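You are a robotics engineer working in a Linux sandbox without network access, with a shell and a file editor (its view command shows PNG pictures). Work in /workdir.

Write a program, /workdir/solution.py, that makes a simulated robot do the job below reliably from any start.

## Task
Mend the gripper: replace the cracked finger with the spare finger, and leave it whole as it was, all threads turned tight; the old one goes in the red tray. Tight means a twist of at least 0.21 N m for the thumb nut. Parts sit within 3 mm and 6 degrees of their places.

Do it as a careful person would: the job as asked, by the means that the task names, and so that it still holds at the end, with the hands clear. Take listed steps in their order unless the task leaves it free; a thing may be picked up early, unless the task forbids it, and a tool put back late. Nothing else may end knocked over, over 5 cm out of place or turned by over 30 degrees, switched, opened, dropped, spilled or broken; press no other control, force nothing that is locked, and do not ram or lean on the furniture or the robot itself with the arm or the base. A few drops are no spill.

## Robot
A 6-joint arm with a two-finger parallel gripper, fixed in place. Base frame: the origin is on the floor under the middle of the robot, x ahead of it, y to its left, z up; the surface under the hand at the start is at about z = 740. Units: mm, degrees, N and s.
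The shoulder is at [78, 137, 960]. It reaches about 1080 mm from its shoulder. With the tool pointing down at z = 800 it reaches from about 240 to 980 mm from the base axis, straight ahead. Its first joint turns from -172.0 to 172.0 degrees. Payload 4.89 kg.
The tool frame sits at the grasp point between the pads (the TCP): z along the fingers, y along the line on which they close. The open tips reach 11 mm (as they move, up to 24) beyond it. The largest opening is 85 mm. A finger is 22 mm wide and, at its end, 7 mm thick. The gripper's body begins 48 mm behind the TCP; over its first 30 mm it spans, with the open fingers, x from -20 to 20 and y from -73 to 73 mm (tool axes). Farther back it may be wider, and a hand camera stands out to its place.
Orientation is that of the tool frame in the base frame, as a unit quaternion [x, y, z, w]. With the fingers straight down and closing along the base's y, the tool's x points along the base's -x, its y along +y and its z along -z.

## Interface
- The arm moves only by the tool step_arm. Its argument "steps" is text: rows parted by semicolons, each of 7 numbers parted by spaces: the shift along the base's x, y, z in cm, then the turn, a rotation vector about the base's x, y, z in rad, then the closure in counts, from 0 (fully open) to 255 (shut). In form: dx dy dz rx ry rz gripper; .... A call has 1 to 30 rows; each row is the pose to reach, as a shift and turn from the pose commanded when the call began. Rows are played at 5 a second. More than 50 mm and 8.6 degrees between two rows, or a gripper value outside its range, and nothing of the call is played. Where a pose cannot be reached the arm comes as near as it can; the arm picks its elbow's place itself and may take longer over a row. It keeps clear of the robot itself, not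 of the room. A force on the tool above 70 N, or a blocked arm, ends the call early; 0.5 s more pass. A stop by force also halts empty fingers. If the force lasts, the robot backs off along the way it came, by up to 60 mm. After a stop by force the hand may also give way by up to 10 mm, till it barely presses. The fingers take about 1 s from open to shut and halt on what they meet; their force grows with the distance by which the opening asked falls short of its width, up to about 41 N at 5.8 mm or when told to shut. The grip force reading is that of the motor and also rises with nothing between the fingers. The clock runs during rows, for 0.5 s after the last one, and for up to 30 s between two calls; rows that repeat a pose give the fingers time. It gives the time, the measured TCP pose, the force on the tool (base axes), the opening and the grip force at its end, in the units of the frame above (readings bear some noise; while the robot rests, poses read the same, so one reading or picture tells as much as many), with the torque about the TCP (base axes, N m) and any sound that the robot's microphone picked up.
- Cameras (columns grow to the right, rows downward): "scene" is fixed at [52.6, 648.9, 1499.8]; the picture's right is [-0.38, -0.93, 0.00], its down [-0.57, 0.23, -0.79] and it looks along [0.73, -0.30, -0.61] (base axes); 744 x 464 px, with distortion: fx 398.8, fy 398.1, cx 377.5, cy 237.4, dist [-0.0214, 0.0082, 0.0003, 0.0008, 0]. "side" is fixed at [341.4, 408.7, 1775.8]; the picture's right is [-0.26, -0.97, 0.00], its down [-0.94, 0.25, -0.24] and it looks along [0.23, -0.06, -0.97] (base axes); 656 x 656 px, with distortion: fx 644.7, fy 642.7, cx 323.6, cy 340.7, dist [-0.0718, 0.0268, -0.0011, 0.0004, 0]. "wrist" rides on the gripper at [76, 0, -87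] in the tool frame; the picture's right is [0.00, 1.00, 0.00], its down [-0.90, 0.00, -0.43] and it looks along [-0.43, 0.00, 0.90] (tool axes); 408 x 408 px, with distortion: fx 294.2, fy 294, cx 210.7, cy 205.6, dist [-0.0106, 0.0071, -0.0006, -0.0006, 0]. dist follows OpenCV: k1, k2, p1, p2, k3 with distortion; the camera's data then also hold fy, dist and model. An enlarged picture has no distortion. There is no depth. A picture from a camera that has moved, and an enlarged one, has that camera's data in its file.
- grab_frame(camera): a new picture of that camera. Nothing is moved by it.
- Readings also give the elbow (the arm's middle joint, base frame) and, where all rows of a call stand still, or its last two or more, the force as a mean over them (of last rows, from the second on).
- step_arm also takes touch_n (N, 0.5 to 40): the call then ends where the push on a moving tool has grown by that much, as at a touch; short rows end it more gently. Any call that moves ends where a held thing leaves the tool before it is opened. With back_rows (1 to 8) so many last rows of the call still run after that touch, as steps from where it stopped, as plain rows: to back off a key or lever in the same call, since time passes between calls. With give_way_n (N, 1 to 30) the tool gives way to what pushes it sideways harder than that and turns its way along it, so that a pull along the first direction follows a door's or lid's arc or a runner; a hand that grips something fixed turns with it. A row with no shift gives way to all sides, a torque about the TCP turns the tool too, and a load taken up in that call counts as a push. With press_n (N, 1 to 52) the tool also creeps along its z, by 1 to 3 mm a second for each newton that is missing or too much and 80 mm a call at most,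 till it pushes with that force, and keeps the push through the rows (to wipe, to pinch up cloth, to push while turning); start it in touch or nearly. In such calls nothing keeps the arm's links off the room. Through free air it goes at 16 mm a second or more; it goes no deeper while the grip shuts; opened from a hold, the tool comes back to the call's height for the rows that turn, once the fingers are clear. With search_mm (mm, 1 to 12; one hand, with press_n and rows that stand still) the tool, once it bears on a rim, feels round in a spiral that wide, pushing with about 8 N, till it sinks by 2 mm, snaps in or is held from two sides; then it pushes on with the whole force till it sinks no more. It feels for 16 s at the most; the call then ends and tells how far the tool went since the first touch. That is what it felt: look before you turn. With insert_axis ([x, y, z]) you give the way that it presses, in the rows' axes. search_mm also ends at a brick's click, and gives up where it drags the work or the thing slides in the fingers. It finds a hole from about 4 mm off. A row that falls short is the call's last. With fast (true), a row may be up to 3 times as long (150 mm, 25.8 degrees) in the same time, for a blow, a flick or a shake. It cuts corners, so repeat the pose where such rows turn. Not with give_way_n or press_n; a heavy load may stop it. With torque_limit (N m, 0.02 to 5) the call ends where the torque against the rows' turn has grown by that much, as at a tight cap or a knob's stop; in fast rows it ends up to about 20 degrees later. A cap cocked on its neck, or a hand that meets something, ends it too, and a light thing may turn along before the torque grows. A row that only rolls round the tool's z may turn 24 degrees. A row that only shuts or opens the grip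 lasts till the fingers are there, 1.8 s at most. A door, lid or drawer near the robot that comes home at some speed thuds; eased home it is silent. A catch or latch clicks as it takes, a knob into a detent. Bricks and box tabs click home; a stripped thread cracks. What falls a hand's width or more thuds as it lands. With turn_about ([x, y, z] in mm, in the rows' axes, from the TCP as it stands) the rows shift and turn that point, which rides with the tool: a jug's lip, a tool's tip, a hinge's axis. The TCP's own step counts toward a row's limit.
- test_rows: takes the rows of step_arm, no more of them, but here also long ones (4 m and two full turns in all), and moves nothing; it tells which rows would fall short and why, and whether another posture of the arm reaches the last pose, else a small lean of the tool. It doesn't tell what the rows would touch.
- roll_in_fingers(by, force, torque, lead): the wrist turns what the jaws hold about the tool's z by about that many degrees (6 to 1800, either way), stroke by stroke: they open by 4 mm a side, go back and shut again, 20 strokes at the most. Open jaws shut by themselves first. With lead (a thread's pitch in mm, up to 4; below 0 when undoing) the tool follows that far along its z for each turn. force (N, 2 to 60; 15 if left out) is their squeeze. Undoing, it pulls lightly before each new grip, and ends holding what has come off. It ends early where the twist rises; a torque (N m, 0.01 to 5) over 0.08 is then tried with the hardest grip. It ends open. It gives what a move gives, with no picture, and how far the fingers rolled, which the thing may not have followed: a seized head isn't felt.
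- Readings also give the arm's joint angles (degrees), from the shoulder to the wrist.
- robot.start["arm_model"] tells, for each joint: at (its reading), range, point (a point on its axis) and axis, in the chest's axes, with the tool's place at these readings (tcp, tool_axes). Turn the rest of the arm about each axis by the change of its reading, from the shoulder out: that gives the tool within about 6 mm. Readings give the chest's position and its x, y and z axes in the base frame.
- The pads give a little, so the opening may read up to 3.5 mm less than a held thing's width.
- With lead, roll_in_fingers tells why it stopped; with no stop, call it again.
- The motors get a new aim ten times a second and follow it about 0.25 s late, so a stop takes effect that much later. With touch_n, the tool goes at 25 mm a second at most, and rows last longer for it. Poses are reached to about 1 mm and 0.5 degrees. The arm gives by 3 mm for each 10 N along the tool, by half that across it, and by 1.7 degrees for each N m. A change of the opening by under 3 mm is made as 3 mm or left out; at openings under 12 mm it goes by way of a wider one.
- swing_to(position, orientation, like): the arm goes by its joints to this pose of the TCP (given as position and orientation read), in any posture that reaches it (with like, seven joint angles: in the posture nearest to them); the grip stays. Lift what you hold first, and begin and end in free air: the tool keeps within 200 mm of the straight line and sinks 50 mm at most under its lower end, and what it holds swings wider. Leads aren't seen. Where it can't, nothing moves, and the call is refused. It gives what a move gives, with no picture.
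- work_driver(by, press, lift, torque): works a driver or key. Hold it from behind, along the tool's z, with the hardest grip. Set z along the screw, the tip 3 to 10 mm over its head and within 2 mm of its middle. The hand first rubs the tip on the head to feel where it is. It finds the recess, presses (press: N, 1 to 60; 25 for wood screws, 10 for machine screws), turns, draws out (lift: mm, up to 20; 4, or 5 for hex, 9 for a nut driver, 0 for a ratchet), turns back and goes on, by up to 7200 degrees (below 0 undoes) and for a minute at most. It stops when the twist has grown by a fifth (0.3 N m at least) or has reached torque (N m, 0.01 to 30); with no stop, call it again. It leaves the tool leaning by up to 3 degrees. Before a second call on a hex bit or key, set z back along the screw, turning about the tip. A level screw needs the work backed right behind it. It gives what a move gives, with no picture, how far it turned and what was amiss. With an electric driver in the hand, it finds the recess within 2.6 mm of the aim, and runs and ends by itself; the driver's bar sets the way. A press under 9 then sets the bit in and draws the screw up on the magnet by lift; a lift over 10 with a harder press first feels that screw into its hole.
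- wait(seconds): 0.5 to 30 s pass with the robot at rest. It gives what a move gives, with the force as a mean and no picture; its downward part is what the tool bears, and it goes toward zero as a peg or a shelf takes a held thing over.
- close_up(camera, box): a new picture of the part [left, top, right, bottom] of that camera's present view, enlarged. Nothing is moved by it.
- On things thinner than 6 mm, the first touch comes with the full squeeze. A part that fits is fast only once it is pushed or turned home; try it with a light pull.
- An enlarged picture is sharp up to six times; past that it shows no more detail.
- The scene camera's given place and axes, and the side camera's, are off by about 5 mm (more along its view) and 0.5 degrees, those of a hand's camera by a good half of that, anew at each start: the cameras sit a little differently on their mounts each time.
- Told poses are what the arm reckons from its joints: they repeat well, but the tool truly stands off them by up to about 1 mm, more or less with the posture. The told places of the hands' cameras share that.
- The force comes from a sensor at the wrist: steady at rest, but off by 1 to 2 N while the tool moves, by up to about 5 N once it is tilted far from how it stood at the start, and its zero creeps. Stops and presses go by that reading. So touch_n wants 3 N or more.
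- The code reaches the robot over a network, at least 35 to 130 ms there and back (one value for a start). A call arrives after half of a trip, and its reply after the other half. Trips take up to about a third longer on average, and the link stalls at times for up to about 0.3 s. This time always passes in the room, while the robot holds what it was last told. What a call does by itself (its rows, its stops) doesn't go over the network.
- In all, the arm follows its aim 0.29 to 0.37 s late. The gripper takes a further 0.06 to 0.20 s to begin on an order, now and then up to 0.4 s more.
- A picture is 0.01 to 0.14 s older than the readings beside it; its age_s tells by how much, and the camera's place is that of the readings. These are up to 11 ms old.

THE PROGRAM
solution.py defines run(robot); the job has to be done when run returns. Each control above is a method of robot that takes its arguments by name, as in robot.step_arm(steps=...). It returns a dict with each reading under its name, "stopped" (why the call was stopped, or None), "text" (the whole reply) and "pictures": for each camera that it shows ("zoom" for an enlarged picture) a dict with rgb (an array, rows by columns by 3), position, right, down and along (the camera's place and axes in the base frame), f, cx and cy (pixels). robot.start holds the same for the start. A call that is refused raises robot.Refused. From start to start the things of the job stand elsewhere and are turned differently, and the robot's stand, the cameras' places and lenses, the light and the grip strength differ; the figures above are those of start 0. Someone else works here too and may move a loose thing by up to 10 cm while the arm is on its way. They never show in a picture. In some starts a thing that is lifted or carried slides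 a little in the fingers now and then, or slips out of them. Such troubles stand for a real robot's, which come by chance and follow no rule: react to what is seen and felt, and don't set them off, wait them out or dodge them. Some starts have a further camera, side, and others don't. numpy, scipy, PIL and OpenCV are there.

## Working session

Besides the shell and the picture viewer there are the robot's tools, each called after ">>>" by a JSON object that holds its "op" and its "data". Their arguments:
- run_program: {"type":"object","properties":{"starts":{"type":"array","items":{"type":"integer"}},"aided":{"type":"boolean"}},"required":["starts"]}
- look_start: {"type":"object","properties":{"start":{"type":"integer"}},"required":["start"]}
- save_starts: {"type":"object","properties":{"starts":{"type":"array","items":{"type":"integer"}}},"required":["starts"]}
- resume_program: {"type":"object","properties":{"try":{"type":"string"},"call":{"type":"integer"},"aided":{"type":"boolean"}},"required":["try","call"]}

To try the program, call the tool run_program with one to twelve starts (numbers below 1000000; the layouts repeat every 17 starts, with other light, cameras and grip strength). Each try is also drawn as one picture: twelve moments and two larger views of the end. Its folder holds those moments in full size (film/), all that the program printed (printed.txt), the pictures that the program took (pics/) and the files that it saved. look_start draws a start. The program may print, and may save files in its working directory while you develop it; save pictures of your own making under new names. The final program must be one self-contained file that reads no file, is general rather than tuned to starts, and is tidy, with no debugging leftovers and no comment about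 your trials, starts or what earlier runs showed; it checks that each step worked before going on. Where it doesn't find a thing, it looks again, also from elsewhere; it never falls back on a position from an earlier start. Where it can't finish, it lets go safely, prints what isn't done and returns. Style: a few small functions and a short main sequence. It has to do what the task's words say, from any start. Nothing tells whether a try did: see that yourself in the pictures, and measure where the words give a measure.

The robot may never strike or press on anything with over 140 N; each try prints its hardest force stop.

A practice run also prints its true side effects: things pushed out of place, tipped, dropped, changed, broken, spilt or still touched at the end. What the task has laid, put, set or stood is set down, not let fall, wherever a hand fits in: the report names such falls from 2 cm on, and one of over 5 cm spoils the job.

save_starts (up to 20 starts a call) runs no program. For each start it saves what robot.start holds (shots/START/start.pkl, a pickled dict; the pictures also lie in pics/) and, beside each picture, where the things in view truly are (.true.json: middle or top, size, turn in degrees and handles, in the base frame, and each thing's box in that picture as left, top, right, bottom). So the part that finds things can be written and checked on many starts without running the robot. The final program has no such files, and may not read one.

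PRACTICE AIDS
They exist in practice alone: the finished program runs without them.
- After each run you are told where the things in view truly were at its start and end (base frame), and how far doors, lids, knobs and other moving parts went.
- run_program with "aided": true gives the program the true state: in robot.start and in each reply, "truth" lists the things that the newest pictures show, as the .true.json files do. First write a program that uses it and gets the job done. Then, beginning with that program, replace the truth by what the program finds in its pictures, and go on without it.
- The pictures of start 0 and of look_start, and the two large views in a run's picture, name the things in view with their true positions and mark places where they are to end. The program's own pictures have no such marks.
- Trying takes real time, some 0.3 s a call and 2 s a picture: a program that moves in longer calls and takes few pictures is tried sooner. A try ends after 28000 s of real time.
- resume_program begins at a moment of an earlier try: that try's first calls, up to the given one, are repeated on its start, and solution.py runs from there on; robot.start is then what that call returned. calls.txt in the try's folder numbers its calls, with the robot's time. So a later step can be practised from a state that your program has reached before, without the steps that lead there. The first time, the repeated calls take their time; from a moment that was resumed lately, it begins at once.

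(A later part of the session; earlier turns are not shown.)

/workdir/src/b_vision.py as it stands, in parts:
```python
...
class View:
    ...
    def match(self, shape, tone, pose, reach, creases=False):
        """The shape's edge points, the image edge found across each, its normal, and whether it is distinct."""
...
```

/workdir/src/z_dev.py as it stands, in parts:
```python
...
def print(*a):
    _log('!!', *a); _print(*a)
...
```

View /workdir/runs/051_start8001/film.png

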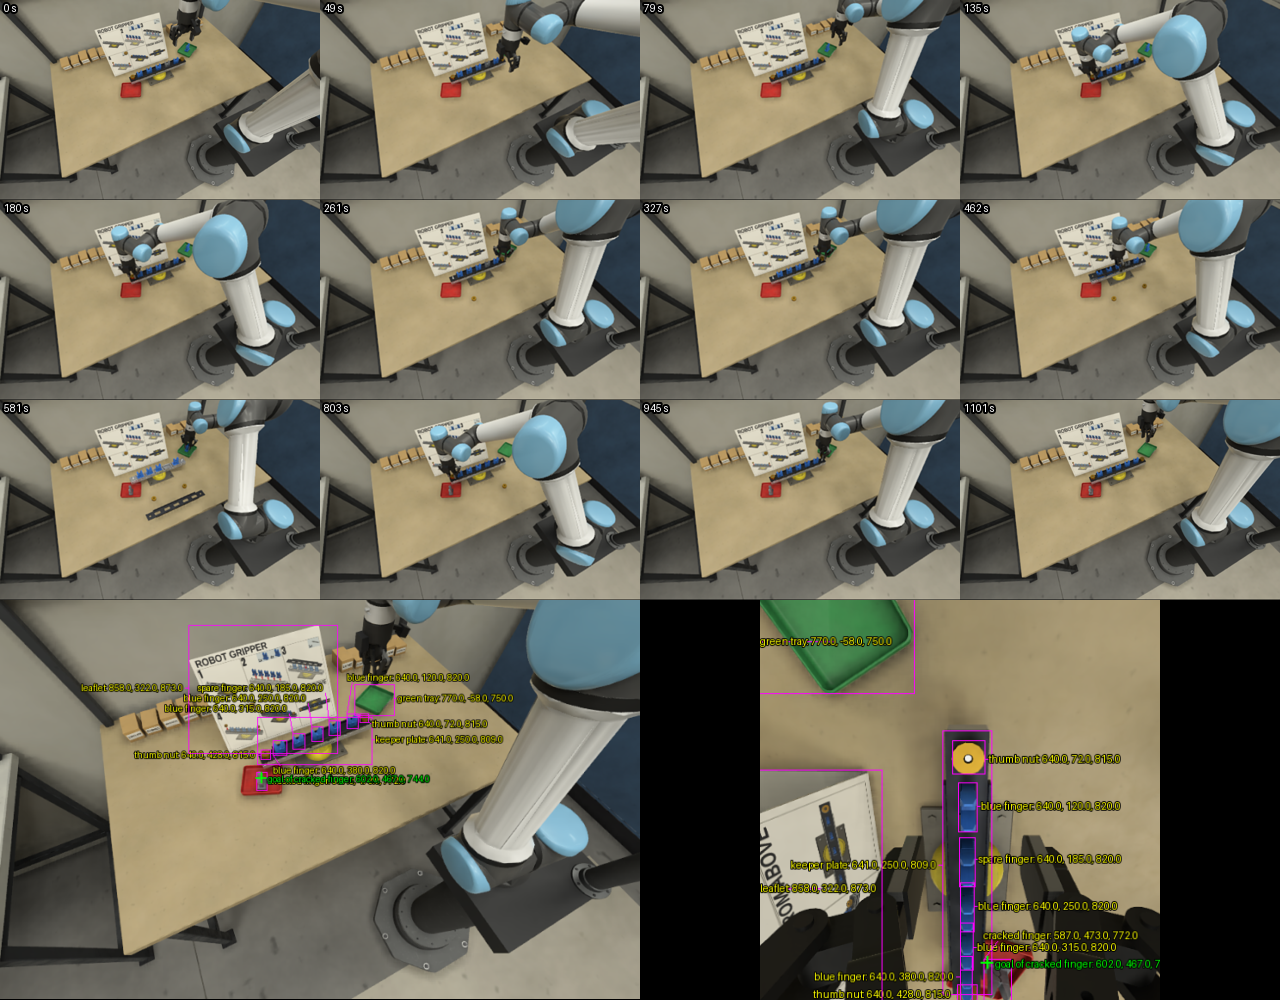

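>>> {"op": "run_program", "data": {"starts": [8013,8014,8015,8016,8017,8018,8019,8020,8021,8022,8023,8024]}}

```text
start 8013: the program ran to its end; ended at 1031 s after 376 calls; force stops 0; side effects: none; picture: runs/052_start8013/film.png
truly, at the start (base frame, mm): blue finger middle [640.0, 530.0, 820.0], turned -90.0 degrees; blue finger middle [640.0, 465.0, 820.0], turned -90.0 degrees; blue finger middle [640.0, 400.0, 820.0], turned -90.0 degrees; spare finger middle [539.0, 232.0, 772.0], turned -111.0 degrees; blue finger middle [640.0, 270.0, 820.0], turned -90.0 degrees; keeper plate middle [640.0, 400.0, 809.0], turned -90.0 degrees; thumb nut middle [640.0, 578.0, 815.0], turned -90.0 degrees; thumb nut middle [640.0, 222.0, 815.0], turned -90.0 degrees; cracked finger middle [640.0, 335.0, 820.0], turned -90.0 degrees; red tray top [663.0, 656.0, 744.0], turned 75.0 degrees; green tray middle [539.0, 232.0, 750.0], turned -111.0 degrees
truly, at the end (base frame, mm): blue finger middle [640.0, 530.0, 820.0], turned -90.0 degrees; blue finger middle [640.0, 465.0, 820.0], turned -90.0 degrees; blue finger middle [640.0, 400.0, 820.0], turned -90.0 degrees; spare finger middle [640.0, 335.0, 820.0], turned -90.0 degrees; blue finger middle [640.0, 270.0, 820.0], turned -90.0 degrees; keeper plate middle [640.0, 400.0, 809.0], turned -90.0 degrees; thumb nut middle [640.0, 578.0, 815.0], turned -94.0 degrees; thumb nut middle [640.0, 222.0, 815.0], turned -94.0 degrees; cracked finger middle [663.0, 655.0, 772.0], turned -75.0 degrees; red tray top [663.0, 656.0, 744.0], turned 75.0 degrees; green tray middle [539.0, 232.0, 750.0], turned -111.0 degrees; leaflet middle [879.0, 425.0, 873.0], turned -94.0 degrees
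The gripper is mended.

start 8014: the program ran to its end; ended at 1179 s after 433 calls; force stops 0; side effects: none; picture: runs/052_start8014/film.png
truly, at the start (base frame, mm): blue finger middle [690.0, 580.0, 820.0], turned -90.0 degrees; blue finger middle [690.0, 515.0, 820.0], turned -90.0 degrees; blue finger middle [690.0, 450.0, 820.0], turned -90.0 degrees; spare finger middle [737.0, 142.0, 772.0], turned -119.0 degrees; blue finger middle [690.0, 320.0, 820.0], turned -90.0 degrees; keeper plate middle [690.0, 450.0, 809.0], turned -90.0 degrees; thumb nut middle [690.0, 628.0, 815.0], turned -90.0 degrees; thumb nut middle [690.0, 272.0, 815.0], turned -90.0 degrees; cracked finger middle [690.0, 385.0, 820.0], turned -90.0 degrees; red tray top [587.0, 605.0, 744.0], turned -38.0 degrees
truly, at the end (base frame, mm): blue finger middle [690.0, 580.0, 820.0], turned -90.0 degrees; blue finger middle [690.0, 515.0, 820.0], turned -90.0 degrees; blue finger middle [690.0, 450.0, 820.0], turned -90.0 degrees; spare finger middle [690.0, 385.0, 820.0], turned -90.0 degrees; blue finger middle [690.0, 320.0, 820.0], turned -90.0 degrees; keeper plate middle [690.0, 451.0, 809.0], turned -90.0 degrees; thumb nut middle [690.0, 628.0, 815.0], turned -4.0 degrees; thumb nut middle [690.0, 272.0, 815.0], turned -94.0 degrees; cracked finger middle [577.0, 614.0, 772.0], turned -94.0 degrees; red tray top [587.0, 605.0, 744.0], turned -38.0 degrees; green tray middle [737.0, 142.0, 750.0], turned -119.0 degrees; leaflet middle [948.0, 490.0, 873.0], turned -90.0 degrees; red tray middle [587.0, 605.0, 750.0], turned -38.0 degrees
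Setback: the left thumb nut did not get to its place.
The gripper is mended.

start 8015: the program ran to its end; ended at 1085 s after 378 calls; force stops 0; side effects: none; picture: runs/052_start8015/film.png
truly, at the start (base frame, mm): blue finger middle [792.0, -467.0, 820.0], turned -135.0 degrees; blue finger middle [746.0, -513.0, 820.0], turned -135.0 degrees; blue finger middle [700.0, -559.0, 820.0], turned -135.0 degrees; spare finger middle [529.0, -767.0, 772.0], turned -109.0 degrees; blue finger middle [608.0, -651.0, 820.0], turned -135.0 degrees; keeper plate middle [700.0, -559.0, 809.0], turned -135.0 degrees; thumb nut middle [826.0, -433.0, 815.0], turned -135.0 degrees; thumb nut middle [574.0, -684.0, 815.0], turned -135.0 degrees; cracked finger middle [654.0, -605.0, 820.0], turned -135.0 degrees; red tray top [847.0, -406.0, 744.0], turned 63.0 degrees
truly, at the end (base frame, mm): blue finger middle [792.0, -467.0, 820.0], turned -135.0 degrees; blue finger middle [746.0, -513.0, 820.0], turned -135.0 degrees; blue finger middle [700.0, -559.0, 820.0], turned -135.0 degrees; spare finger middle [654.0, -604.0, 820.0], turned -135.0 degrees; blue finger middle [608.0, -651.0, 820.0], turned -135.0 degrees; keeper plate middle [700.0, -559.0, 809.0], turned -135.0 degrees; thumb nut middle [826.0, -433.0, 815.0], turned -138.0 degrees; thumb nut middle [574.0, -684.0, 815.0], turned -139.0 degrees; cracked finger middle [858.0, -384.0, 772.0], turned -117.0 degrees; red tray top [847.0, -406.0, 744.0], turned 63.0 degrees; green tray middle [529.0, -767.0, 750.0], turned -109.0 degrees; leaflet middle [871.0, -719.0, 873.0], turned -141.0 degrees
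The gripper is mended.

start 8016: the program ran to its end; ended at 1252 s after 438 calls; force stops 0; side effects: none; picture: runs/052_start8016/film.png
truly, at the start (base frame, mm): blue finger middle [740.0, 480.0, 820.0], turned -90.0 degrees; blue finger middle [740.0, 415.0, 820.0], turned -90.0 degrees; blue finger middle [740.0, 350.0, 820.0], turned -90.0 degrees; spare finger middle [632.0, 45.0, 772.0], turned -84.0 degrees; blue finger middle [740.0, 220.0, 820.0], turned -90.0 degrees; keeper plate middle [740.0, 350.0, 809.0], turned -90.0 degrees; thumb nut middle [740.0, 528.0, 815.0], turned -90.0 degrees; thumb nut middle [740.0, 172.0, 815.0], turned -90.0 degrees; cracked finger middle [740.0, 285.0, 820.0], turned -90.0 degrees; red tray top [752.0, 564.0, 744.0], turned 124.0 degrees
truly, at the end (base frame, mm): blue finger middle [740.0, 480.0, 820.0], turned -90.0 degrees; blue finger middle [740.0, 415.0, 820.0], turned -90.0 degrees; blue finger middle [740.0, 350.0, 820.0], turned -90.0 degrees; spare finger middle [740.0, 285.0, 820.0], turned -90.0 degrees; blue finger middle [740.0, 220.0, 820.0], turned -90.0 degrees; keeper plate middle [740.0, 350.0, 809.0], turned -90.0 degrees; thumb nut middle [740.0, 528.0, 815.0], turned -97.0 degrees; thumb nut middle [740.0, 172.0, 815.0], turned -3.0 degrees; cracked finger middle [750.0, 581.0, 772.0], turned 95.0 degrees; red tray top [752.0, 564.0, 744.0], turned 124.0 degrees; green tray middle [632.0, 45.0, 750.0], turned -84.0 degrees; leaflet middle [1020.0, 329.0, 873.0], turned -90.0 degrees
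Setback: the right thumb nut slipped out of the fingers.
The gripper is mended.

start 8017: the program ran to its end; ended at 1033 s after 376 calls; force stops 0; side effects: none; picture: runs/052_start8017/film.png
truly, at the start (base frame, mm): blue finger middle [690.0, 430.0, 820.0], turned -90.0 degrees; blue finger middle [690.0, 365.0, 820.0], turned -90.0 degrees; blue finger middle [690.0, 300.0, 820.0], turned -90.0 degrees; spare finger middle [665.0, 7.0, 772.0], turned -126.0 degrees; blue finger middle [690.0, 170.0, 820.0], turned -90.0 degrees; keeper plate middle [690.0, 300.0, 809.0], turned -90.0 degrees; thumb nut middle [690.0, 478.0, 815.0], turned -90.0 degrees; thumb nut middle [690.0, 122.0, 815.0], turned -90.0 degrees; cracked finger middle [690.0, 235.0, 820.0], turned -90.0 degrees; red tray top [678.0, 525.0, 744.0], turned 37.0 degrees
truly, at the end (base frame, mm): blue finger middle [690.0, 430.0, 820.0], turned -90.0 degrees; blue finger middle [690.0, 365.0, 820.0], turned -90.0 degrees; blue finger middle [690.0, 300.0, 820.0], turned -90.0 degrees; spare finger middle [690.0, 235.0, 820.0], turned -90.0 degrees; blue finger middle [690.0, 170.0, 820.0], turned -90.0 degrees; keeper plate middle [690.0, 300.0, 809.0], turned -90.0 degrees; thumb nut middle [690.0, 478.0, 815.0], turned -91.0 degrees; thumb nut middle [690.0, 122.0, 815.0], turned -93.0 degrees; cracked finger middle [674.0, 531.0, 772.0], turned 96.0 degrees; red tray top [678.0, 525.0, 744.0], turned 37.0 degrees; green tray middle [665.0, 7.0, 750.0], turned -126.0 degrees; leaflet middle [898.0, 239.0, 873.0], turned -84.0 degrees
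The gripper is mended.

start 8018: the program ran to its end; ended at 1285 s after 495 calls; force stops 0; side effects: none; picture: runs/052_start8018/film.png
truly, at the start (base frame, mm): blue finger middle [640.0, 380.0, 820.0], turned -90.0 degrees; blue finger middle [640.0, 315.0, 820.0], turned -90.0 degrees; blue finger middle [640.0, 250.0, 820.0], turned -90.0 degrees; spare finger middle [770.0, -58.0, 772.0], turned -61.0 degrees; blue finger middle [640.0, 120.0, 820.0], turned -90.0 degrees; keeper plate middle [640.0, 250.0, 809.0], turned -90.0 degrees; thumb nut middle [640.0, 428.0, 815.0], turned -90.0 degrees; thumb nut middle [640.0, 72.0, 815.0], turned -90.0 degrees; cracked finger middle [640.0, 185.0, 820.0], turned -90.0 degrees; red tray top [602.0, 467.0, 744.0], turned 67.0 degrees; leaflet middle [858.0, 322.0, 873.0], turned -91.0 degrees; red tray middle [602.0, 467.0, 750.0], turned 67.0 degrees
truly, at the end (base frame, mm): blue finger middle [640.0, 380.0, 820.0], turned -90.0 degrees; blue finger middle [640.0, 315.0, 820.0], turned -90.0 degrees; blue finger middle [640.0, 250.0, 820.0], turned -90.0 degrees; spare finger middle [640.0, 185.0, 820.0], turned -90.0 degrees; blue finger middle [640.0, 120.0, 820.0], turned -90.0 degrees; keeper plate middle [640.0, 251.0, 809.0], turned -90.0 degrees; thumb nut middle [640.0, 428.0, 815.0], turned -41.0 degrees; thumb nut middle [640.0, 72.0, 815.0], turned -96.0 degrees; cracked finger middle [589.0, 473.0, 772.0], turned -24.0 degrees; red tray top [602.0, 467.0, 744.0], turned 67.0 degrees; green tray middle [770.0, -58.0, 750.0], turned -61.0 degrees; leaflet middle [858.0, 322.0, 873.0], turned -91.0 degrees
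Setback: the left thumb nut could not be gripped.
Setback: the right thumb nut does not go into its place.
Setback: the right thumb nut did not get to its place.
The gripper is mended.

start 8019: the program ran to its end; ended at 1092 s after 408 calls; force stops 0; side effects: none; picture: runs/052_start8019/film.png
truly, at the start (base frame, mm): blue finger middle [740.0, 480.0, 820.0], turned -90.0 degrees; blue finger middle [740.0, 415.0, 820.0], turned -90.0 degrees; blue finger middle [740.0, 350.0, 820.0], turned -90.0 degrees; spare finger middle [675.0, 125.0, 772.0], turned -52.0 degrees; blue finger middle [740.0, 220.0, 820.0], turned -90.0 degrees; keeper plate middle [740.0, 350.0, 809.0], turned -90.0 degrees; thumb nut middle [740.0, 528.0, 815.0], turned -90.0 degrees; thumb nut middle [740.0, 172.0, 815.0], turned -90.0 degrees; cracked finger middle [740.0, 285.0, 820.0], turned -90.0 degrees; red tray top [663.0, 571.0, 744.0], turned 88.0 degrees; green tray middle [675.0, 125.0, 750.0], turned -52.0 degrees
truly, at the end (base frame, mm): blue finger middle [740.0, 480.0, 820.0], turned -90.0 degrees; blue finger middle [740.0, 415.0, 820.0], turned -90.0 degrees; blue finger middle [740.0, 351.0, 820.0], turned -90.0 degrees; spare finger middle [740.0, 286.0, 820.0], turned -90.0 degrees; blue finger middle [740.0, 221.0, 820.0], turned -90.0 degrees; keeper plate middle [740.0, 351.0, 809.0], turned -90.0 degrees; thumb nut middle [740.0, 528.0, 815.0], turned -91.0 degrees; thumb nut middle [740.0, 172.0, 815.0], turned -90.0 degrees; cracked finger middle [663.0, 571.0, 772.0], turned -93.0 degrees; red tray top [663.0, 571.0, 744.0], turned 88.0 degrees; green tray middle [675.0, 125.0, 750.0], turned -52.0 degrees; leaflet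 middle [998.0, 336.0, 873.0], turned -89.0 degrees
Setback: the left thumb nut could not be gripped.
The gripper is mended.

start 8020: the program ran to its end; ended at 1280 s after 477 calls; force stops 0; side effects: none; picture: runs/052_start8020/film.png
truly, at the start (base frame, mm): blue finger middle [380.0, -640.0, 820.0], turned 180.0 degrees; blue finger middle [315.0, -640.0, 820.0], turned 180.0 degrees; blue finger middle [250.0, -640.0, 820.0], turned 180.0 degrees; spare finger middle [48.0, -515.0, 772.0], turned -149.0 degrees; blue finger middle [120.0, -640.0, 820.0], turned 180.0 degrees; keeper plate middle [250.0, -640.0, 809.0], turned 180.0 degrees; thumb nut middle [428.0, -640.0, 815.0], turned -180.0 degrees; thumb nut middle [72.0, -640.0, 815.0], turned -180.0 degrees; cracked finger middle [185.0, -640.0, 820.0], turned 180.0 degrees; red tray top [464.0, -625.0, 744.0], turned 144.0 degrees; green tray middle [48.0, -515.0, 750.0], turned -149.0 degrees; red tray middle [464.0, -625.0, 750.0], turned 144.0 degrees
truly, at the end (base frame, mm): blue finger middle [380.0, -640.0, 820.0], turned 180.0 degrees; blue finger middle [315.0, -640.0, 820.0], turned 180.0 degrees; blue finger middle [250.0, -640.0, 820.0], turned 180.0 degrees; spare finger middle [185.0, -640.0, 820.0], turned -180.0 degrees; blue finger middle [120.0, -640.0, 820.0], turned 180.0 degrees; keeper plate middle [250.0, -640.0, 809.0], turned 180.0 degrees; thumb nut middle [428.0, -640.0, 815.0], turned 176.0 degrees; thumb nut middle [72.0, -640.0, 815.0], turned 176.0 degrees; cracked finger middle [484.0, -640.0, 772.0], turned -7.0 degrees; red tray top [464.0, -625.0, 744.0], turned 144.0 degrees; green tray middle [47.0, -515.0, 750.0],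 turned -149.0 degrees; leaflet middle [225.0, -916.0, 873.0], turned -170.0 degrees
Setback: the keeper plate did not get to its place.
Setback: the keeper plate did not get to its place.
The gripper is mended.

start 8021: the program ran to its end; ended at 1243 s after 483 calls; force stops 0; side effects: none; picture: runs/052_start8021/film.png
truly, at the start (base frame, mm): blue finger middle [640.0, 380.0, 820.0], turned -90.0 degrees; blue finger middle [640.0, 315.0, 820.0], turned -90.0 degrees; blue finger middle [640.0, 250.0, 820.0], turned -90.0 degrees; spare finger middle [696.0, -46.0, 772.0], turned -83.0 degrees; blue finger middle [640.0, 120.0, 820.0], turned -90.0 degrees; keeper plate middle [640.0, 250.0, 809.0], turned -90.0 degrees; thumb nut middle [640.0, 428.0, 815.0], turned -90.0 degrees; thumb nut middle [640.0, 72.0, 815.0], turned -90.0 degrees; cracked finger middle [640.0, 185.0, 820.0], turned -90.0 degrees; red tray top [682.0, 509.0, 744.0], turned -20.0 degrees
truly, at the end (base frame, mm): blue finger middle [640.0, 380.0, 820.0], turned -90.0 degrees; blue finger middle [640.0, 315.0, 820.0], turned -90.0 degrees; blue finger middle [640.0, 250.0, 820.0], turned -90.0 degrees; spare finger middle [640.0, 185.0, 820.0], turned -90.0 degrees; blue finger middle [640.0, 120.0, 820.0], turned -90.0 degrees; keeper plate middle [640.0, 251.0, 809.0], turned -90.0 degrees; thumb nut middle [640.0, 428.0, 815.0], turned -97.0 degrees; thumb nut middle [640.0, 72.0, 815.0], turned -94.0 degrees; cracked finger middle [682.0, 509.0, 772.0], turned -80.0 degrees; red tray top [682.0, 509.0, 744.0], turned -20.0 degrees; green tray middle [696.0, -46.0, 750.0], turned -83.0 degrees; leaflet middle [928.0, 227.0, 873.0], turned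 -101.0 degrees
Setback: the keeper plate does not sit in its place.
The gripper is mended.

start 8022: the program ran to its end; ended at 1286 s after 460 calls; force stops 0; side effects: none; picture: runs/052_start8022/film.png
truly, at the start (base frame, mm): blue finger middle [640.0, 430.0, 820.0], turned -90.0 degrees; blue finger middle [640.0, 365.0, 820.0], turned -90.0 degrees; blue finger middle [640.0, 300.0, 820.0], turned -90.0 degrees; spare finger middle [525.0, 65.0, 772.0], turned -88.0 degrees; blue finger middle [640.0, 170.0, 820.0], turned -90.0 degrees; keeper plate middle [640.0, 300.0, 809.0], turned -90.0 degrees; thumb nut middle [640.0, 478.0, 815.0], turned -90.0 degrees; thumb nut middle [640.0, 122.0, 815.0], turned -90.0 degrees; cracked finger middle [640.0, 235.0, 820.0], turned -90.0 degrees; green tray middle [525.0, 65.0, 750.0], turned -88.0 degrees
truly, at the end (base frame, mm): blue finger middle [640.0, 430.0, 820.0], turned -90.0 degrees; blue finger middle [640.0, 365.0, 820.0], turned -90.0 degrees; blue finger middle [640.0, 300.0, 820.0], turned -90.0 degrees; spare finger middle [640.0, 235.0, 820.0], turned -90.0 degrees; blue finger middle [640.0, 170.0, 820.0], turned -90.0 degrees; keeper plate middle [640.0, 300.0, 809.0], turned -90.0 degrees; thumb nut middle [640.0, 478.0, 815.0], turned -94.0 degrees; thumb nut middle [640.0, 122.0, 815.0], turned 86.0 degrees; cracked finger middle [692.0, 495.0, 772.0], turned -180.0 degrees; red tray top [674.0, 495.0, 744.0], turned 31.0 degrees; green tray middle [525.0, 65.0, 750.0], turned -88.0 degrees; leaflet middle [931.0, 297.0, 873.0], turned -87.0 degrees; red tray middle [674.0, 495.0, 750.0], turned 31.0 degrees
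Setback: the right thumb nut did not get to its place.
The gripper is mended.

start 8023: the program ran to its end; ended at 1029 s after 387 calls; force stops 0; side effects: none; picture: runs/052_start8023/film.png
truly, at the start (base frame, mm): blue finger middle [640.0, 430.0, 820.0], turned -90.0 degrees; blue finger middle [640.0, 365.0, 820.0], turned -90.0 degrees; blue finger middle [640.0, 300.0, 820.0], turned -90.0 degrees; spare finger middle [542.0, 35.0, 772.0], turned -116.0 degrees; blue finger middle [640.0, 170.0, 820.0], turned -90.0 degrees; keeper plate middle [640.0, 300.0, 809.0], turned -90.0 degrees; thumb nut middle [640.0, 478.0, 815.0], turned -90.0 degrees; thumb nut middle [640.0, 122.0, 815.0], turned -90.0 degrees; cracked finger middle [640.0, 235.0, 820.0], turned -90.0 degrees; red tray top [714.0, 520.0, 744.0], turned -96.0 degrees
truly, at the end (base frame, mm): blue finger middle [640.0, 430.0, 820.0], turned -90.0 degrees; blue finger middle [640.0, 365.0, 820.0], turned -90.0 degrees; blue finger middle [640.0, 300.0, 820.0], turned -90.0 degrees; spare finger middle [640.0, 235.0, 820.0], turned -90.0 degrees; blue finger middle [640.0, 170.0, 820.0], turned -90.0 degrees; keeper plate middle [640.0, 301.0, 809.0], turned -90.0 degrees; thumb nut middle [640.0, 478.0, 815.0], turned -98.0 degrees; thumb nut middle [640.0, 122.0, 815.0], turned -91.0 degrees; cracked finger middle [699.0, 521.0, 772.0], turned -96.0 degrees; red tray top [714.0, 520.0, 744.0], turned -96.0 degrees; green tray middle [542.0, 35.0, 750.0], turned -116.0 degrees; leaflet middle [915.0, 269.0, 873.0], turned -85.0 degrees
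The gripper is mended.

start 8024: the program ran to its end; ended at 1155 s after 436 calls; force stops 0; side effects: none; picture: runs/052_start8024/film.png
truly, at the start (base frame, mm): blue finger middle [640.0, 480.0, 820.0], turned -90.0 degrees; blue finger middle [640.0, 415.0, 820.0], turned -90.0 degrees; blue finger middle [640.0, 350.0, 820.0], turned -90.0 degrees; spare finger middle [589.0, 42.0, 772.0], turned -125.0 degrees; blue finger middle [640.0, 220.0, 820.0], turned -90.0 degrees; keeper plate middle [640.0, 350.0, 809.0], turned -90.0 degrees; thumb nut middle [640.0, 528.0, 815.0], turned -90.0 degrees; thumb nut middle [640.0, 172.0, 815.0], turned -90.0 degrees; cracked finger middle [640.0, 285.0, 820.0], turned -90.0 degrees; red tray top [636.0, 627.0, 744.0], turned -152.0 degrees; green tray middle [589.0, 42.0, 750.0], turned -125.0 degrees; leaflet middle [831.0, 328.0, 873.0], turned -90.0 degrees
truly, at the end (base frame, mm): blue finger middle [640.0, 480.0, 820.0], turned -91.0 degrees; blue finger middle [640.0, 415.0, 820.0], turned -90.0 degrees; blue finger middle [640.0, 350.0, 820.0], turned -90.0 degrees; spare finger middle [640.0, 285.0, 820.0], turned -90.0 degrees; blue finger middle [640.0, 220.0, 820.0], turned -90.0 degrees; keeper plate middle [640.0, 350.0, 809.0], turned -90.0 degrees; thumb nut middle [640.0, 528.0, 815.0], turned -97.0 degrees; thumb nut middle [640.0, 172.0, 815.0], turned -94.0 degrees; cracked finger middle [637.0, 627.0, 772.0], turned -92.0 degrees; red tray top [636.0, 627.0, 744.0], turned -152.0 degrees; green tray middle [589.0, 42.0, 750.0], turned -125.0 degrees; leaflet middle [831.0, 328.0, 873.0], turned -90.0 degrees
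Setback: the keeper plate did not get to its place.
The gripper is mended.
```

```bash
cd /workdir && for r in 051_start8001 052_start8020 052_start8021 052_start8024; do echo "== $r"; python3 - <<EOF
import re
L=[l.split() for l in open('runs/$r/calls.txt')]
s=''.join({'step_arm':'.','grab_frame':'G','close_up':'c','swing_to':'S'}.get(l[3],'?') for l in L if len(l)>3)
for i in range(0,len(s),100): print(i+1, L[i][1], s[i:i+100])
EOF
done; ls runs/052_start8021/pics | sed -n 1,12p; ls runs/052_start8021/pics | wc -l; cat runs/052_start8021/pics/$(ls runs/052_start8021/pics | grep json | tail -1) | head -c 900
```

```text
== 051_start8001
1 2.2 .S.G.G.c.c..c.c..c.c..G.G.G...G.G.G..c.c.c..........................................................
101 361.0 ................G.G.G...G.G.G..G.G.G..............G.G.G........c.......G.G.G..c..c........c......c.c
201 621.1 .c..c.c.c..c.c.c..c.c.c..c.c.c..c.c.c..G......G.G......G.G.G..c.......c.............................
301 849.6 ............................c.c.c..c.......c........................................................
401 1094.1 c.c.c.
== 052_start8020
1 1.9 .S.G.G.c.c..c.c..c.c..G.G.G...G.G.G.c.c.c...........................................................
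101 366.1 ...............G.G.G...G.G.G..G.G.G..........G.G.G...G.G.G..G.G.G.....G........G.G.G........c.......
201 624.0 G.G.G..c..c...G.G.G..c.c.c...............G.G.G..c.c.c.......c......c.c.c..c.c.c..c.c.c..c.c.c..c.c.c
301 867.0 ..c.c.c..G......G.G......G.G.G..c.......c.........................................................c.
401 1102.4 c.c..c.......c.........................................................c.c.c.
== 052_start8021
1 1.7 .S.G.G.c.c..c.c..c.c..G.G.G...G.G.G..c.c.c..........................................................
101 354.4 ....................G.G.G........c.......G.G.G..c..c........c......c.c.c..c.c.c..c.c.c..c.c.c..c.c.c
201 601.4 ..c.c.c..G......G.G......G.G.G...G.G.G...............G.G.G..G.G.G......G.......c.c.c..c.c.c..c.c.c..
301 821.2 c.c.c..c.c.c..G......G.G......G.G.G..c.......c......................................................
401 1055.6 ....c.c.c..c.......c.........................................................c.c.c.
== 052_start8024
1 2.0 .S.G.G.c.c..c.c..c.c..G.G.G...G.G.G..c.c.c..........................................................
101 358.6 ................G.G.G...G.G.G..G.G.G...............G.G.G..G.G.G......G........G.G.G........c.......G
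201 622.0 .G.G..c..c........c......c.c.c..c.c.c..c.c.c..c.c.c..c.c.c..c.c.c..G......G.G......G.G.G..c.......c.
301 833.4 .........................................................c.c.c..c.......c...........................
401 1081.0 ..............................c.c.c.
000_scene.json
000_scene.png
000_side.json
000_side.png
000_wrist.json
000_wrist.png
004_wrist.json
004_wrist.png
007_wrist.json
007_wrist.png
009_zoom.json
009_zoom.png
190
{"position": [641.7, -5.3, 976.8], "right": [-1.0, -0.0034, -0.0016], "down": [-0.0037, 0.9009, 0.4339], "along": [-0.0001, 0.4339, -0.9009], "f": 665.1, "cx": 209.9, "cy": 200.6, "age_s": 0.126}
```

```bash
cd /workdir && ls runs/052_start8021/pics | grep wrist.png | tr '\n' ' '; sed -n 208,236p runs/052_start8021/calls.txt | tr '\n' ';'
```

```text
000_wrist.png 004_wrist.png 007_wrist.png 028_wrist.png 030_wrist.png 033_wrist.png 038_wrist.png 041_wrist.png 043_wrist.png 154_wrist.png 157_wrist.png 159_wrist.png 177_wrist.png 180_wrist.png 182_wrist.png 250_wrist.png 258_wrist.png 260_wrist.png 267_wrist.png 269_wrist.png 272_wrist.png 276_wrist.png 278_wrist.png 280_wrist.png 297_wrist.png 299_wrist.png 301_wrist.png 304_wrist.png 307_wrist.png 309_wrist.png 316_wrist.png 361_wrist.png 368_wrist.png 371_wrist.png 378_wrist.png 380_wrist.png 382_wrist.png 208 611.0 s step_arm;209 614.8 s step_arm;210 614.9 s grab_frame;211 616.7 s step_arm;212 618.5 s step_arm;213 619.6 s step_arm;214 620.7 s step_arm;215 626.3 s step_arm;216 627.8 s step_arm;217 627.9 s grab_frame;218 637.7 s step_arm;219 637.7 s grab_frame;220 640.2 s step_arm;221 641.3 s step_arm;222 647.5 s step_arm;223 649.7 s step_arm;224 654.4 s step_arm;225 656.5 s step_arm;226 656.5 s grab_frame;227 659.0 s step_arm;228 659.1 s grab_frame;229 661.6 s step_arm;230 661.6 s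 grab_frame;231 663.5 s step_arm;232 668.2 s step_arm;233 670.4 s step_arm;234 670.4 s grab_frame;235 674.3 s step_arm;236 674.3 s grab_frame;
```

```bash
cd /workdir && python3 - <<'EOF'
from PIL import Image, ImageDraw
ns=[250,258,260,267,269,272,276,278,280,378,380,382]
W=Image.new('RGB',(408*4,408*3))
for i,n in enumerate(ns):
    im=Image.open(f'runs/052_start8021/pics/{n}_wrist.png').convert('RGB'); ImageDraw.Draw(im).text((5,5),str(n),fill=(255,255,0))
    W.paste(im,((i%4)*408,(i//4)*408))
W.save('v/plate8021.png')
EOF
```

```text
(no output)
```

View /workdir/v/plate8021.png

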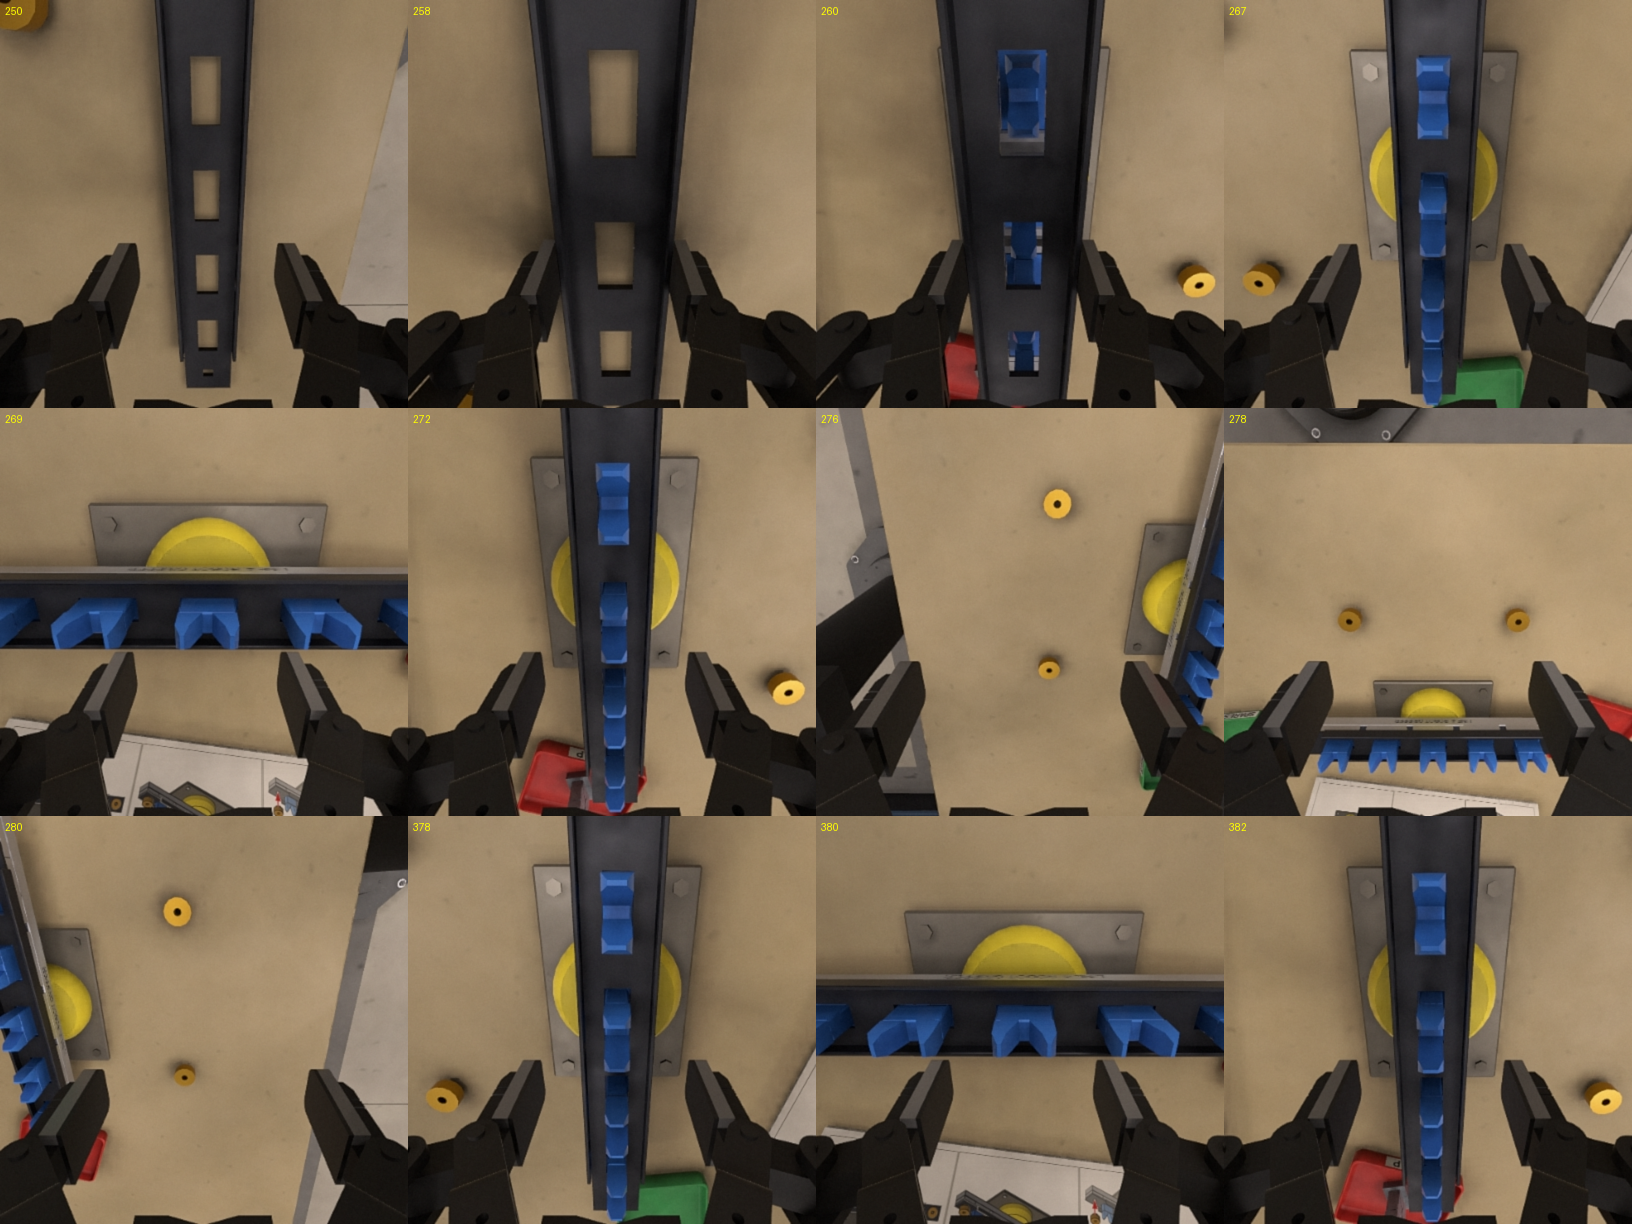

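```bash
cd /workdir && python3 - <<'EOF'
import glob,re,numpy as np
rows={}
for f in sorted(glob.glob('runs/0[345][0-9]_*/log.txt')):
    L=open(f).read().split('\n')
    for i,l in enumerate(L):
        if l.startswith('<< is_seated') and L[i-1].strip().startswith('fit'):
            m=re.match(r'\s*fit (.*?) \[(\S+) (\S+) (\S+) \| yaw (\S+) zx (\S+) zy (\S+)\] tilt \S+ agree \[(.*?)\]',L[i-1])
            if m: rows.setdefault(re.sub(r' no.*|left |right ','',m[1]),[]).append((f.split('/')[1],*map(float,m.groups()[1:7]),np.mean(list(map(float,m[8].split()))),l.split()[-1]))
            else: print(f,L[i-1][:150],l)
np.set_printoptions(precision=2,suppress=True,linewidth=200)
for k,R in rows.items():
    A=np.array([r[1:8] for r in R]); ok=np.array([r[8]=='True' for r in R])
    if 'finger' in k: A[:,0]=(A[:,0]+32.5)%65-32.5; A[:,2]-=52
    if 'nut' in k: A[:,0]=abs(A[:,0])-178; A[:,2]-=66
    if 'plate' in k: A[:,2]-=62
    print(k,len(R),'rejected',(~ok).sum())
    print('  xy',np.percentile(np.hypot(A[ok,0],A[ok,1]),[50,90,99,100]),'z',np.percentile(A[ok,2],[0,10,50,90,99,100]),'zx',np.percentile(abs(A[ok,4]),[50,99,100]),'zy',np.percentile(abs(A[ok,5]),[50,90,99,100]),'agree',np.percentile(A[ok,6],[0,5,50]))
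    for r,a in zip(R,A):
        if r[8]!='True': print('   ',r[0],a)
EOF
sed -n '/^def best_fit/,/^def [a-z]*(/p' src/b_vision.py; sed -n '/^def fit/,/^def best/p' src/b_vision.py
```

```text
runs/030_start1/log.txt     fit finger no. 1 None tilt -1 agree [0.25 0.22 0.47] (0.3s)  << is_seated False
runs/030_start1/log.txt     fit finger no. 1 None tilt -1 agree [0.36 0.18 0.37] (0.4s)  << is_seated False
runs/030_start14/log.txt     fit finger no. 5 None tilt -1 agree [0.25 0.16 0.35] (0.4s)  << is_seated False
runs/030_start14/log.txt     fit finger no. 5 None tilt -1 agree [0.31 0.13 0.33] (0.3s)  << is_seated False
runs/030_start7/log.txt     fit finger no. 5 None tilt -1 agree [0.22 0.11 0.18] (0.7s)  << is_seated False
runs/030_start7/log.txt     fit finger no. 5 None tilt -1 agree [0.24 0.13 0.42] (0.4s)  << is_seated False
runs/030_start7/log.txt     fit finger no. 5 None tilt -1 agree [0.24 0.18 0.41] (0.3s)  << is_seated False
runs/030_start7/log.txt     fit finger no. 5 None tilt -1 agree [0.37 0.12 0.2 ] (0.4s)  << is_seated False
runs/031_start14/log.txt     fit finger no. 5 None tilt -1 agree [0.22 0.25 0.3 ] (0.8s)  << is_seated False
runs/031_start14/log.txt     fit finger no. 5 None tilt -1 agree [0.14 0.29 0.35] (0.5s)  << is_seated False
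runs/031_start14/log.txt     fit finger no. 5 None tilt -1 agree [0.29 0.15 0.4 ] (0.2s)  << is_seated False
runs/031_start14/log.txt     fit finger no. 5 None tilt -1 agree [0.39 0.26 0.23] (0.2s)  << is_seated False
runs/033_start0/log.txt     fit finger no. 2 None tilt -1 agree [0.08 0.32 0.17] (0.2s)  << is_seated False
runs/033_start0/log.txt     fit finger no. 2 None tilt -1 agree [0.42 0.16 0.26] (0.3s)  << is_seated False
runs/043_start3010/log.txt     fit spare finger None tilt -1 agree [0.2  0.2  0.36] (1.2s)  << is_seated False
spare finger 325 rejected 0
  xy [0.4  0.66 0.82 0.94] z [-0.54 -0.25  0.    0.27  0.45  0.53] zx [0.06 0.27 0.31] zy [0.05 0.13 0.21 0.25] agree [0.73 0.8  0.86]
finger 770 rejected 0
  xy [0.19 0.46 0.72 0.89] z [-0.54 -0.27 -0.02  0.23  0.43  0.62] zx [0.05 0.28 0.35] zy [0.05 0.13 0.22 0.28] agree [0.76 0.8  0.85]
keeper plate 131 rejected 0
  xy [0.62 0.98 1.24 1.28] z [-1.35 -1.06 -0.71 -0.4  -0.18 -0.06] zx [0.09 0.34 0.36] zy [0.6  1.18 1.5  1.62] agree [0.69 0.75 0.81]
thumb nut 254 rejected 0
  xy [0.16 0.3  0.42 0.58] z [-0.62 -0.33 -0.08  0.16  0.34  0.61] zx [0.09 0.37 0.42] zy [0.12 0.25 0.37 0.39] agree [0.85 0.86 0.89]
def best_fit(part, guesses, views, slack=(8, 8, 8, 8, 8, 10), least=0.47):
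    """The pose of the part that agrees best with the views, or None if none has the least agreement."""
    best = None
    for guess, reaches in product(guesses, ((4, 3, 2), (24, 16, 11, 7, 5, 3, 2))):
        pose, _ = fit(part.shape, part.tone, guess, views, slack, reaches)
        agreement = np.mean([view.agreement(part.shape, part.tone, pose) for view in views])
        if agreement > least:
            best, least = pose, agreement + 0.015
    return best


def patches(grid, mask, least):
def fit(shape, tone, pose, views, slack, reaches, camera_slack=(0,) * 6):
    """Shift and turn the pose, and the camera on its mount, till the shape's edges lie on those seen.

    The slacks give the errors to be expected: three shifts and three turns each.
    The reaches say how many pixels far the edges are sought in each round.
    """
    scale, change = np.r_[slack, camera_slack], np.zeros(12)
    free = np.eye(12)[scale > 0]

    def poses(change):
        shift, turn, camera_shift, camera_turn = (change * scale).reshape(4, 3)
        return pose @ frame(shift, turn), frame(camera_shift, camera_turn)

    def misses(change):
        moved, mount = poses(change)
        across = []
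        for view, (points, found, normals, good) in zip(views, matches):
            pixels = view.project(apply(inv(view.camera @ mount) @ moved, points[good]))
            across.append(((pixels - found[good]) * normals[good]).sum(1))
        return np.concatenate(across)

    for reach in reaches:
        moved, mount = poses(change)
        matches = [view.match(shape, tone, view.camera @ inv(view.camera @ mount) @ moved, reach, reach < 4)
                   for view in views]
        for softness in (reach / 2, reach / 3, reach / 4):
            miss = misses(change)
            slopes = np.array([misses(change + 1e-3 * axis) - miss for axis in free]) / 1e-3
            weighted = slopes / (1 + (miss / softness) ** 2)
            change = change - np.linalg.solve(weighted @ slopes.T + 8 * np.eye(len(free)),
                                              weighted @ miss + 8 * free @ change) @ free
    return poses(change)


def best_fit(part, guesses, views, slack=(8, 8, 8, 8, 8, 10), least=0.47):
```

```bash
cd /workdir && sed -n '/^def camera_of/,/^def fit/p' src/b_vision.py && ls runs/052_start8021/pics | grep zoom.png | head -12 | tr '\n' ' ' && for n in 267 378 269 380 272 382; do cat runs/052_start8021/pics/${n}_wrist.json | cut -c1-200; echo; done
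```

```text
def camera_of(picture):
    """The camera's pose in the base frame, as told with its picture."""
    return np.vstack([np.array([picture[key] for key in ("right", "down", "along", "position")]).T, (0, 0, 0, 1)])


def sample(image, pixels):
    return cv2.remap(image, pixels.astype(np.float32), None, cv2.INTER_LINEAR, borderMode=cv2.BORDER_REPLICATE)


class View:
    """A picture, the pose of the camera that took it, what blocks its sight, and what looks like the thing sought."""

    def __init__(self, picture, camera, gain=1, blockers=Body(), lookalikes=Body()):
        self.focal = np.array([picture["f"], picture.get("fy", picture["f"])])
        self.centre = np.array([picture["cx"], picture["cy"]])
        self.distortion = picture.get("dist", (0, 0))[:2]
        self.image = cv2.GaussianBlur((picture["rgb"] * gain).astype(np.float32), (0, 0), 0.7)
        self.camera, self.blockers, self.lookalikes = camera, blockers, lookalikes

    def project(self, local):
        """Pixels of points that are given in the camera's frame."""
        flat = local[..., :2] / np.maximum(local[..., 2:], 1)
        square = np.minimum((flat ** 2).sum(-1, keepdims=True), 2)
        return flat * (1 + square * (self.distortion[0] + square * self.distortion[1])) * self.focal + self.centre

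    def pixels(self, points):
        return self.project(apply(inv(self.camera), points))

    def tone(self, tone, pixels):
        return tone(*np.moveaxis(sample(self.image, pixels), -1, 0))

    def covers(self, pixels):
        return ((pixels > 2) & (pixels < np.array(self.image.shape[1::-1]) - 3)).all(-1)

    def shows(self, points):
        """Whether each point lies within the picture and not behind a blocker."""
        shown = self.covers(self.pixels(points))
        shown[shown] = ~self.blockers.hides(self.camera[:3, 3], points[shown])
        return shown

    def mask(self, tone, grid):
        """Which points of the grid fall on that tone in the picture."""
        pixels = self.pixels(grid).reshape(len(grid), -1, 2)
        return (self.covers(pixels) & (self.tone(tone, pixels) > 0.5)).reshape(grid.shape[:-1])

    def outline(self, shape, pose, creases):
        """The points on the shape's edges that show, their pixels, and the edge's normal at each."""
        points, outward = shape.edges(apply(inv(pose), self.camera[:3, 3]), creases)
        shown = self.shows(apply(pose, points))
        pixels = self.pixels(apply(pose, points[shown]))
        return points[shown], pixels, unit(self.pixels(apply(pose, (points + 0.1 * outward)[shown])) - pixels)

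    @cached_property
    def grain(self):
        """The direction of the edges round each pixel, as a vector at twice their angle."""
        down, right = np.gradient(np.log(self.image + 10), axis=(0, 1))
        doubled = ((right + 1j * down) ** 2).sum(2)
        doubled = gaussian_filter(doubled / (abs(doubled) + 4e-4), 4)
        return np.dstack([doubled.real, doubled.imag])

    def support(self, shape, pose, shifts):
        """For each shift of the pose, how well the shape's edges run with the grain."""
        points, _, normals = (values[::2] for values in self.outline(shape, pose, True))
        if not len(points):
            return np.zeros(len(shifts))
        grain = sample(self.grain, self.pixels(apply(pose, points) + shifts[:, None])) @ (1, -1j)
        return (grain @ (normals @ (1, 1j)) ** 2).real / np.sqrt(len(points))

    def match(self, shape, tone, pose, reach, creases=False):
        """The shape's edge points, the image edge found across each, its normal, and whether it is distinct."""
        points, pixels, normals = self.outline(shape, pose, creases)
        if not len(points):
            return points, pixels, normals, np.zeros(0, bool)
        steps = np.arange(-reach - 4, reach + 5)
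        lines = pixels[:, None] + normals[:, None] * steps[:, None]
        colours, tones = sample(self.image, lines), self.tone(tone, lines)
        slope = norm(colours[:, 4:-2] - colours[:, 2:-4], axis=2)
        appeal = slope if creases else np.sqrt(slope) * (0.3 + np.clip(tones[:, :-6] - tones[:, 6:], 0, 1))
        peaks = (slope[:, 1:-1] >= slope[:, :-2]) & (slope[:, 1:-1] >= slope[:, 2:]) & (slope[:, 1:-1] > 8)
        peak = (appeal[:, 1:-1] * peaks).argmax(1) + 1
        before, best, after = (slope[np.arange(len(peak)), peak + k] for k in (-1, 0, 1))
        between = np.clip(0.5 * (before - after) / np.minimum(before - 2 * best + after, -1e-6), -1, 1)
        return points, pixels + normals * (steps[peak + 3] + between)[:, None], normals, peaks.any(1)

    def agreement(self, shape, tone, pose):
        """The share of the shape's outline and creases that lie on edges of the picture; four sides count alike."""
        shares = []
        for reach, creases in ((5, False), (3, True)):
            points, found, normals, distinct = self.match(shape, tone, pose, reach, creases)
            close = distinct & (norm(self.pixels(apply(pose, points)) - found, axis=1) < 1.5)
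            sides = 2 * (abs(normals[:, 0]) > abs(normals[:, 1])) + (normals.sum(1) > 0)
            weights = 1 / np.bincount(sides, None, 4).clip(min=12)[sides]
            shares.append(weights @ close / max(weights.sum(), 3))
        return np.mean(shares)


def fit(shape, tone, pose, views, slack, reaches, camera_slack=(0,) * 6):
009_zoom.png 012_zoom.png 015_zoom.png 018_zoom.png 021_zoom.png 024_zoom.png 047_zoom.png 049_zoom.png 052_zoom.png 169_zoom.png 185_zoom.png 188_zoom.png {"position": [639.9, 325.6, 977.5], "right": [1.0, 0.0054, 0.0016], "down": [0.0042, -0.9048, 0.4256], "along": [0.0037, -0.4256, -0.9049], "f": 294.2, "cx": 210.7, "cy": 205.6, "fy": 294.0, "dist": [

{"position": [639.4, 325.1, 976.9], "right": [1.0, 0.0032, 0.0055], "down": [0.0006, -0.9044, 0.4268], "along": [0.0064, -0.4268, -0.9043], "f": 294.2, "cx": 210.7, "cy": 205.6, "fy": 294.0, "dist": [

{"position": [564.3, 249.1, 977.7], "right": [-0.0026, 1.0, 0.0021], "down": [0.9039, 0.0013, 0.4277], "along": [0.4277, 0.003, -0.9039], "f": 294.2, "cx": 210.7, "cy": 205.6, "fy": 294.0, "dist": [-0

{"position": [564.3, 248.2, 976.9], "right": [-0.0009, 1.0, 0.0058], "down": [0.9034, -0.0017, 0.4288], "along": [0.4288, 0.0056, -0.9034], "f": 294.2, "cx": 210.7, "cy": 205.6, "fy": 294.0, "dist": [

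{"position": [640.3, 173.5, 977.8], "right": [-1.0, -0.0008, 0.0015], "down": [-0.0001, 0.9041, 0.4273], "along": [-0.0017, 0.4273, -0.9041], "f": 294.2, "cx": 210.7, "cy": 205.6, "fy": 294.0, "dist":

{"position": [640.4, 173.1, 977.2], "right": [-1.0, 0.0014, 0.0002], "down": [0.0014, 0.9051, 0.4252], "along": [0.0004, 0.4252, -0.9051], "f": 294.2, "cx": 210.7, "cy": 205.6, "fy": 294.0, "dist": [-
```

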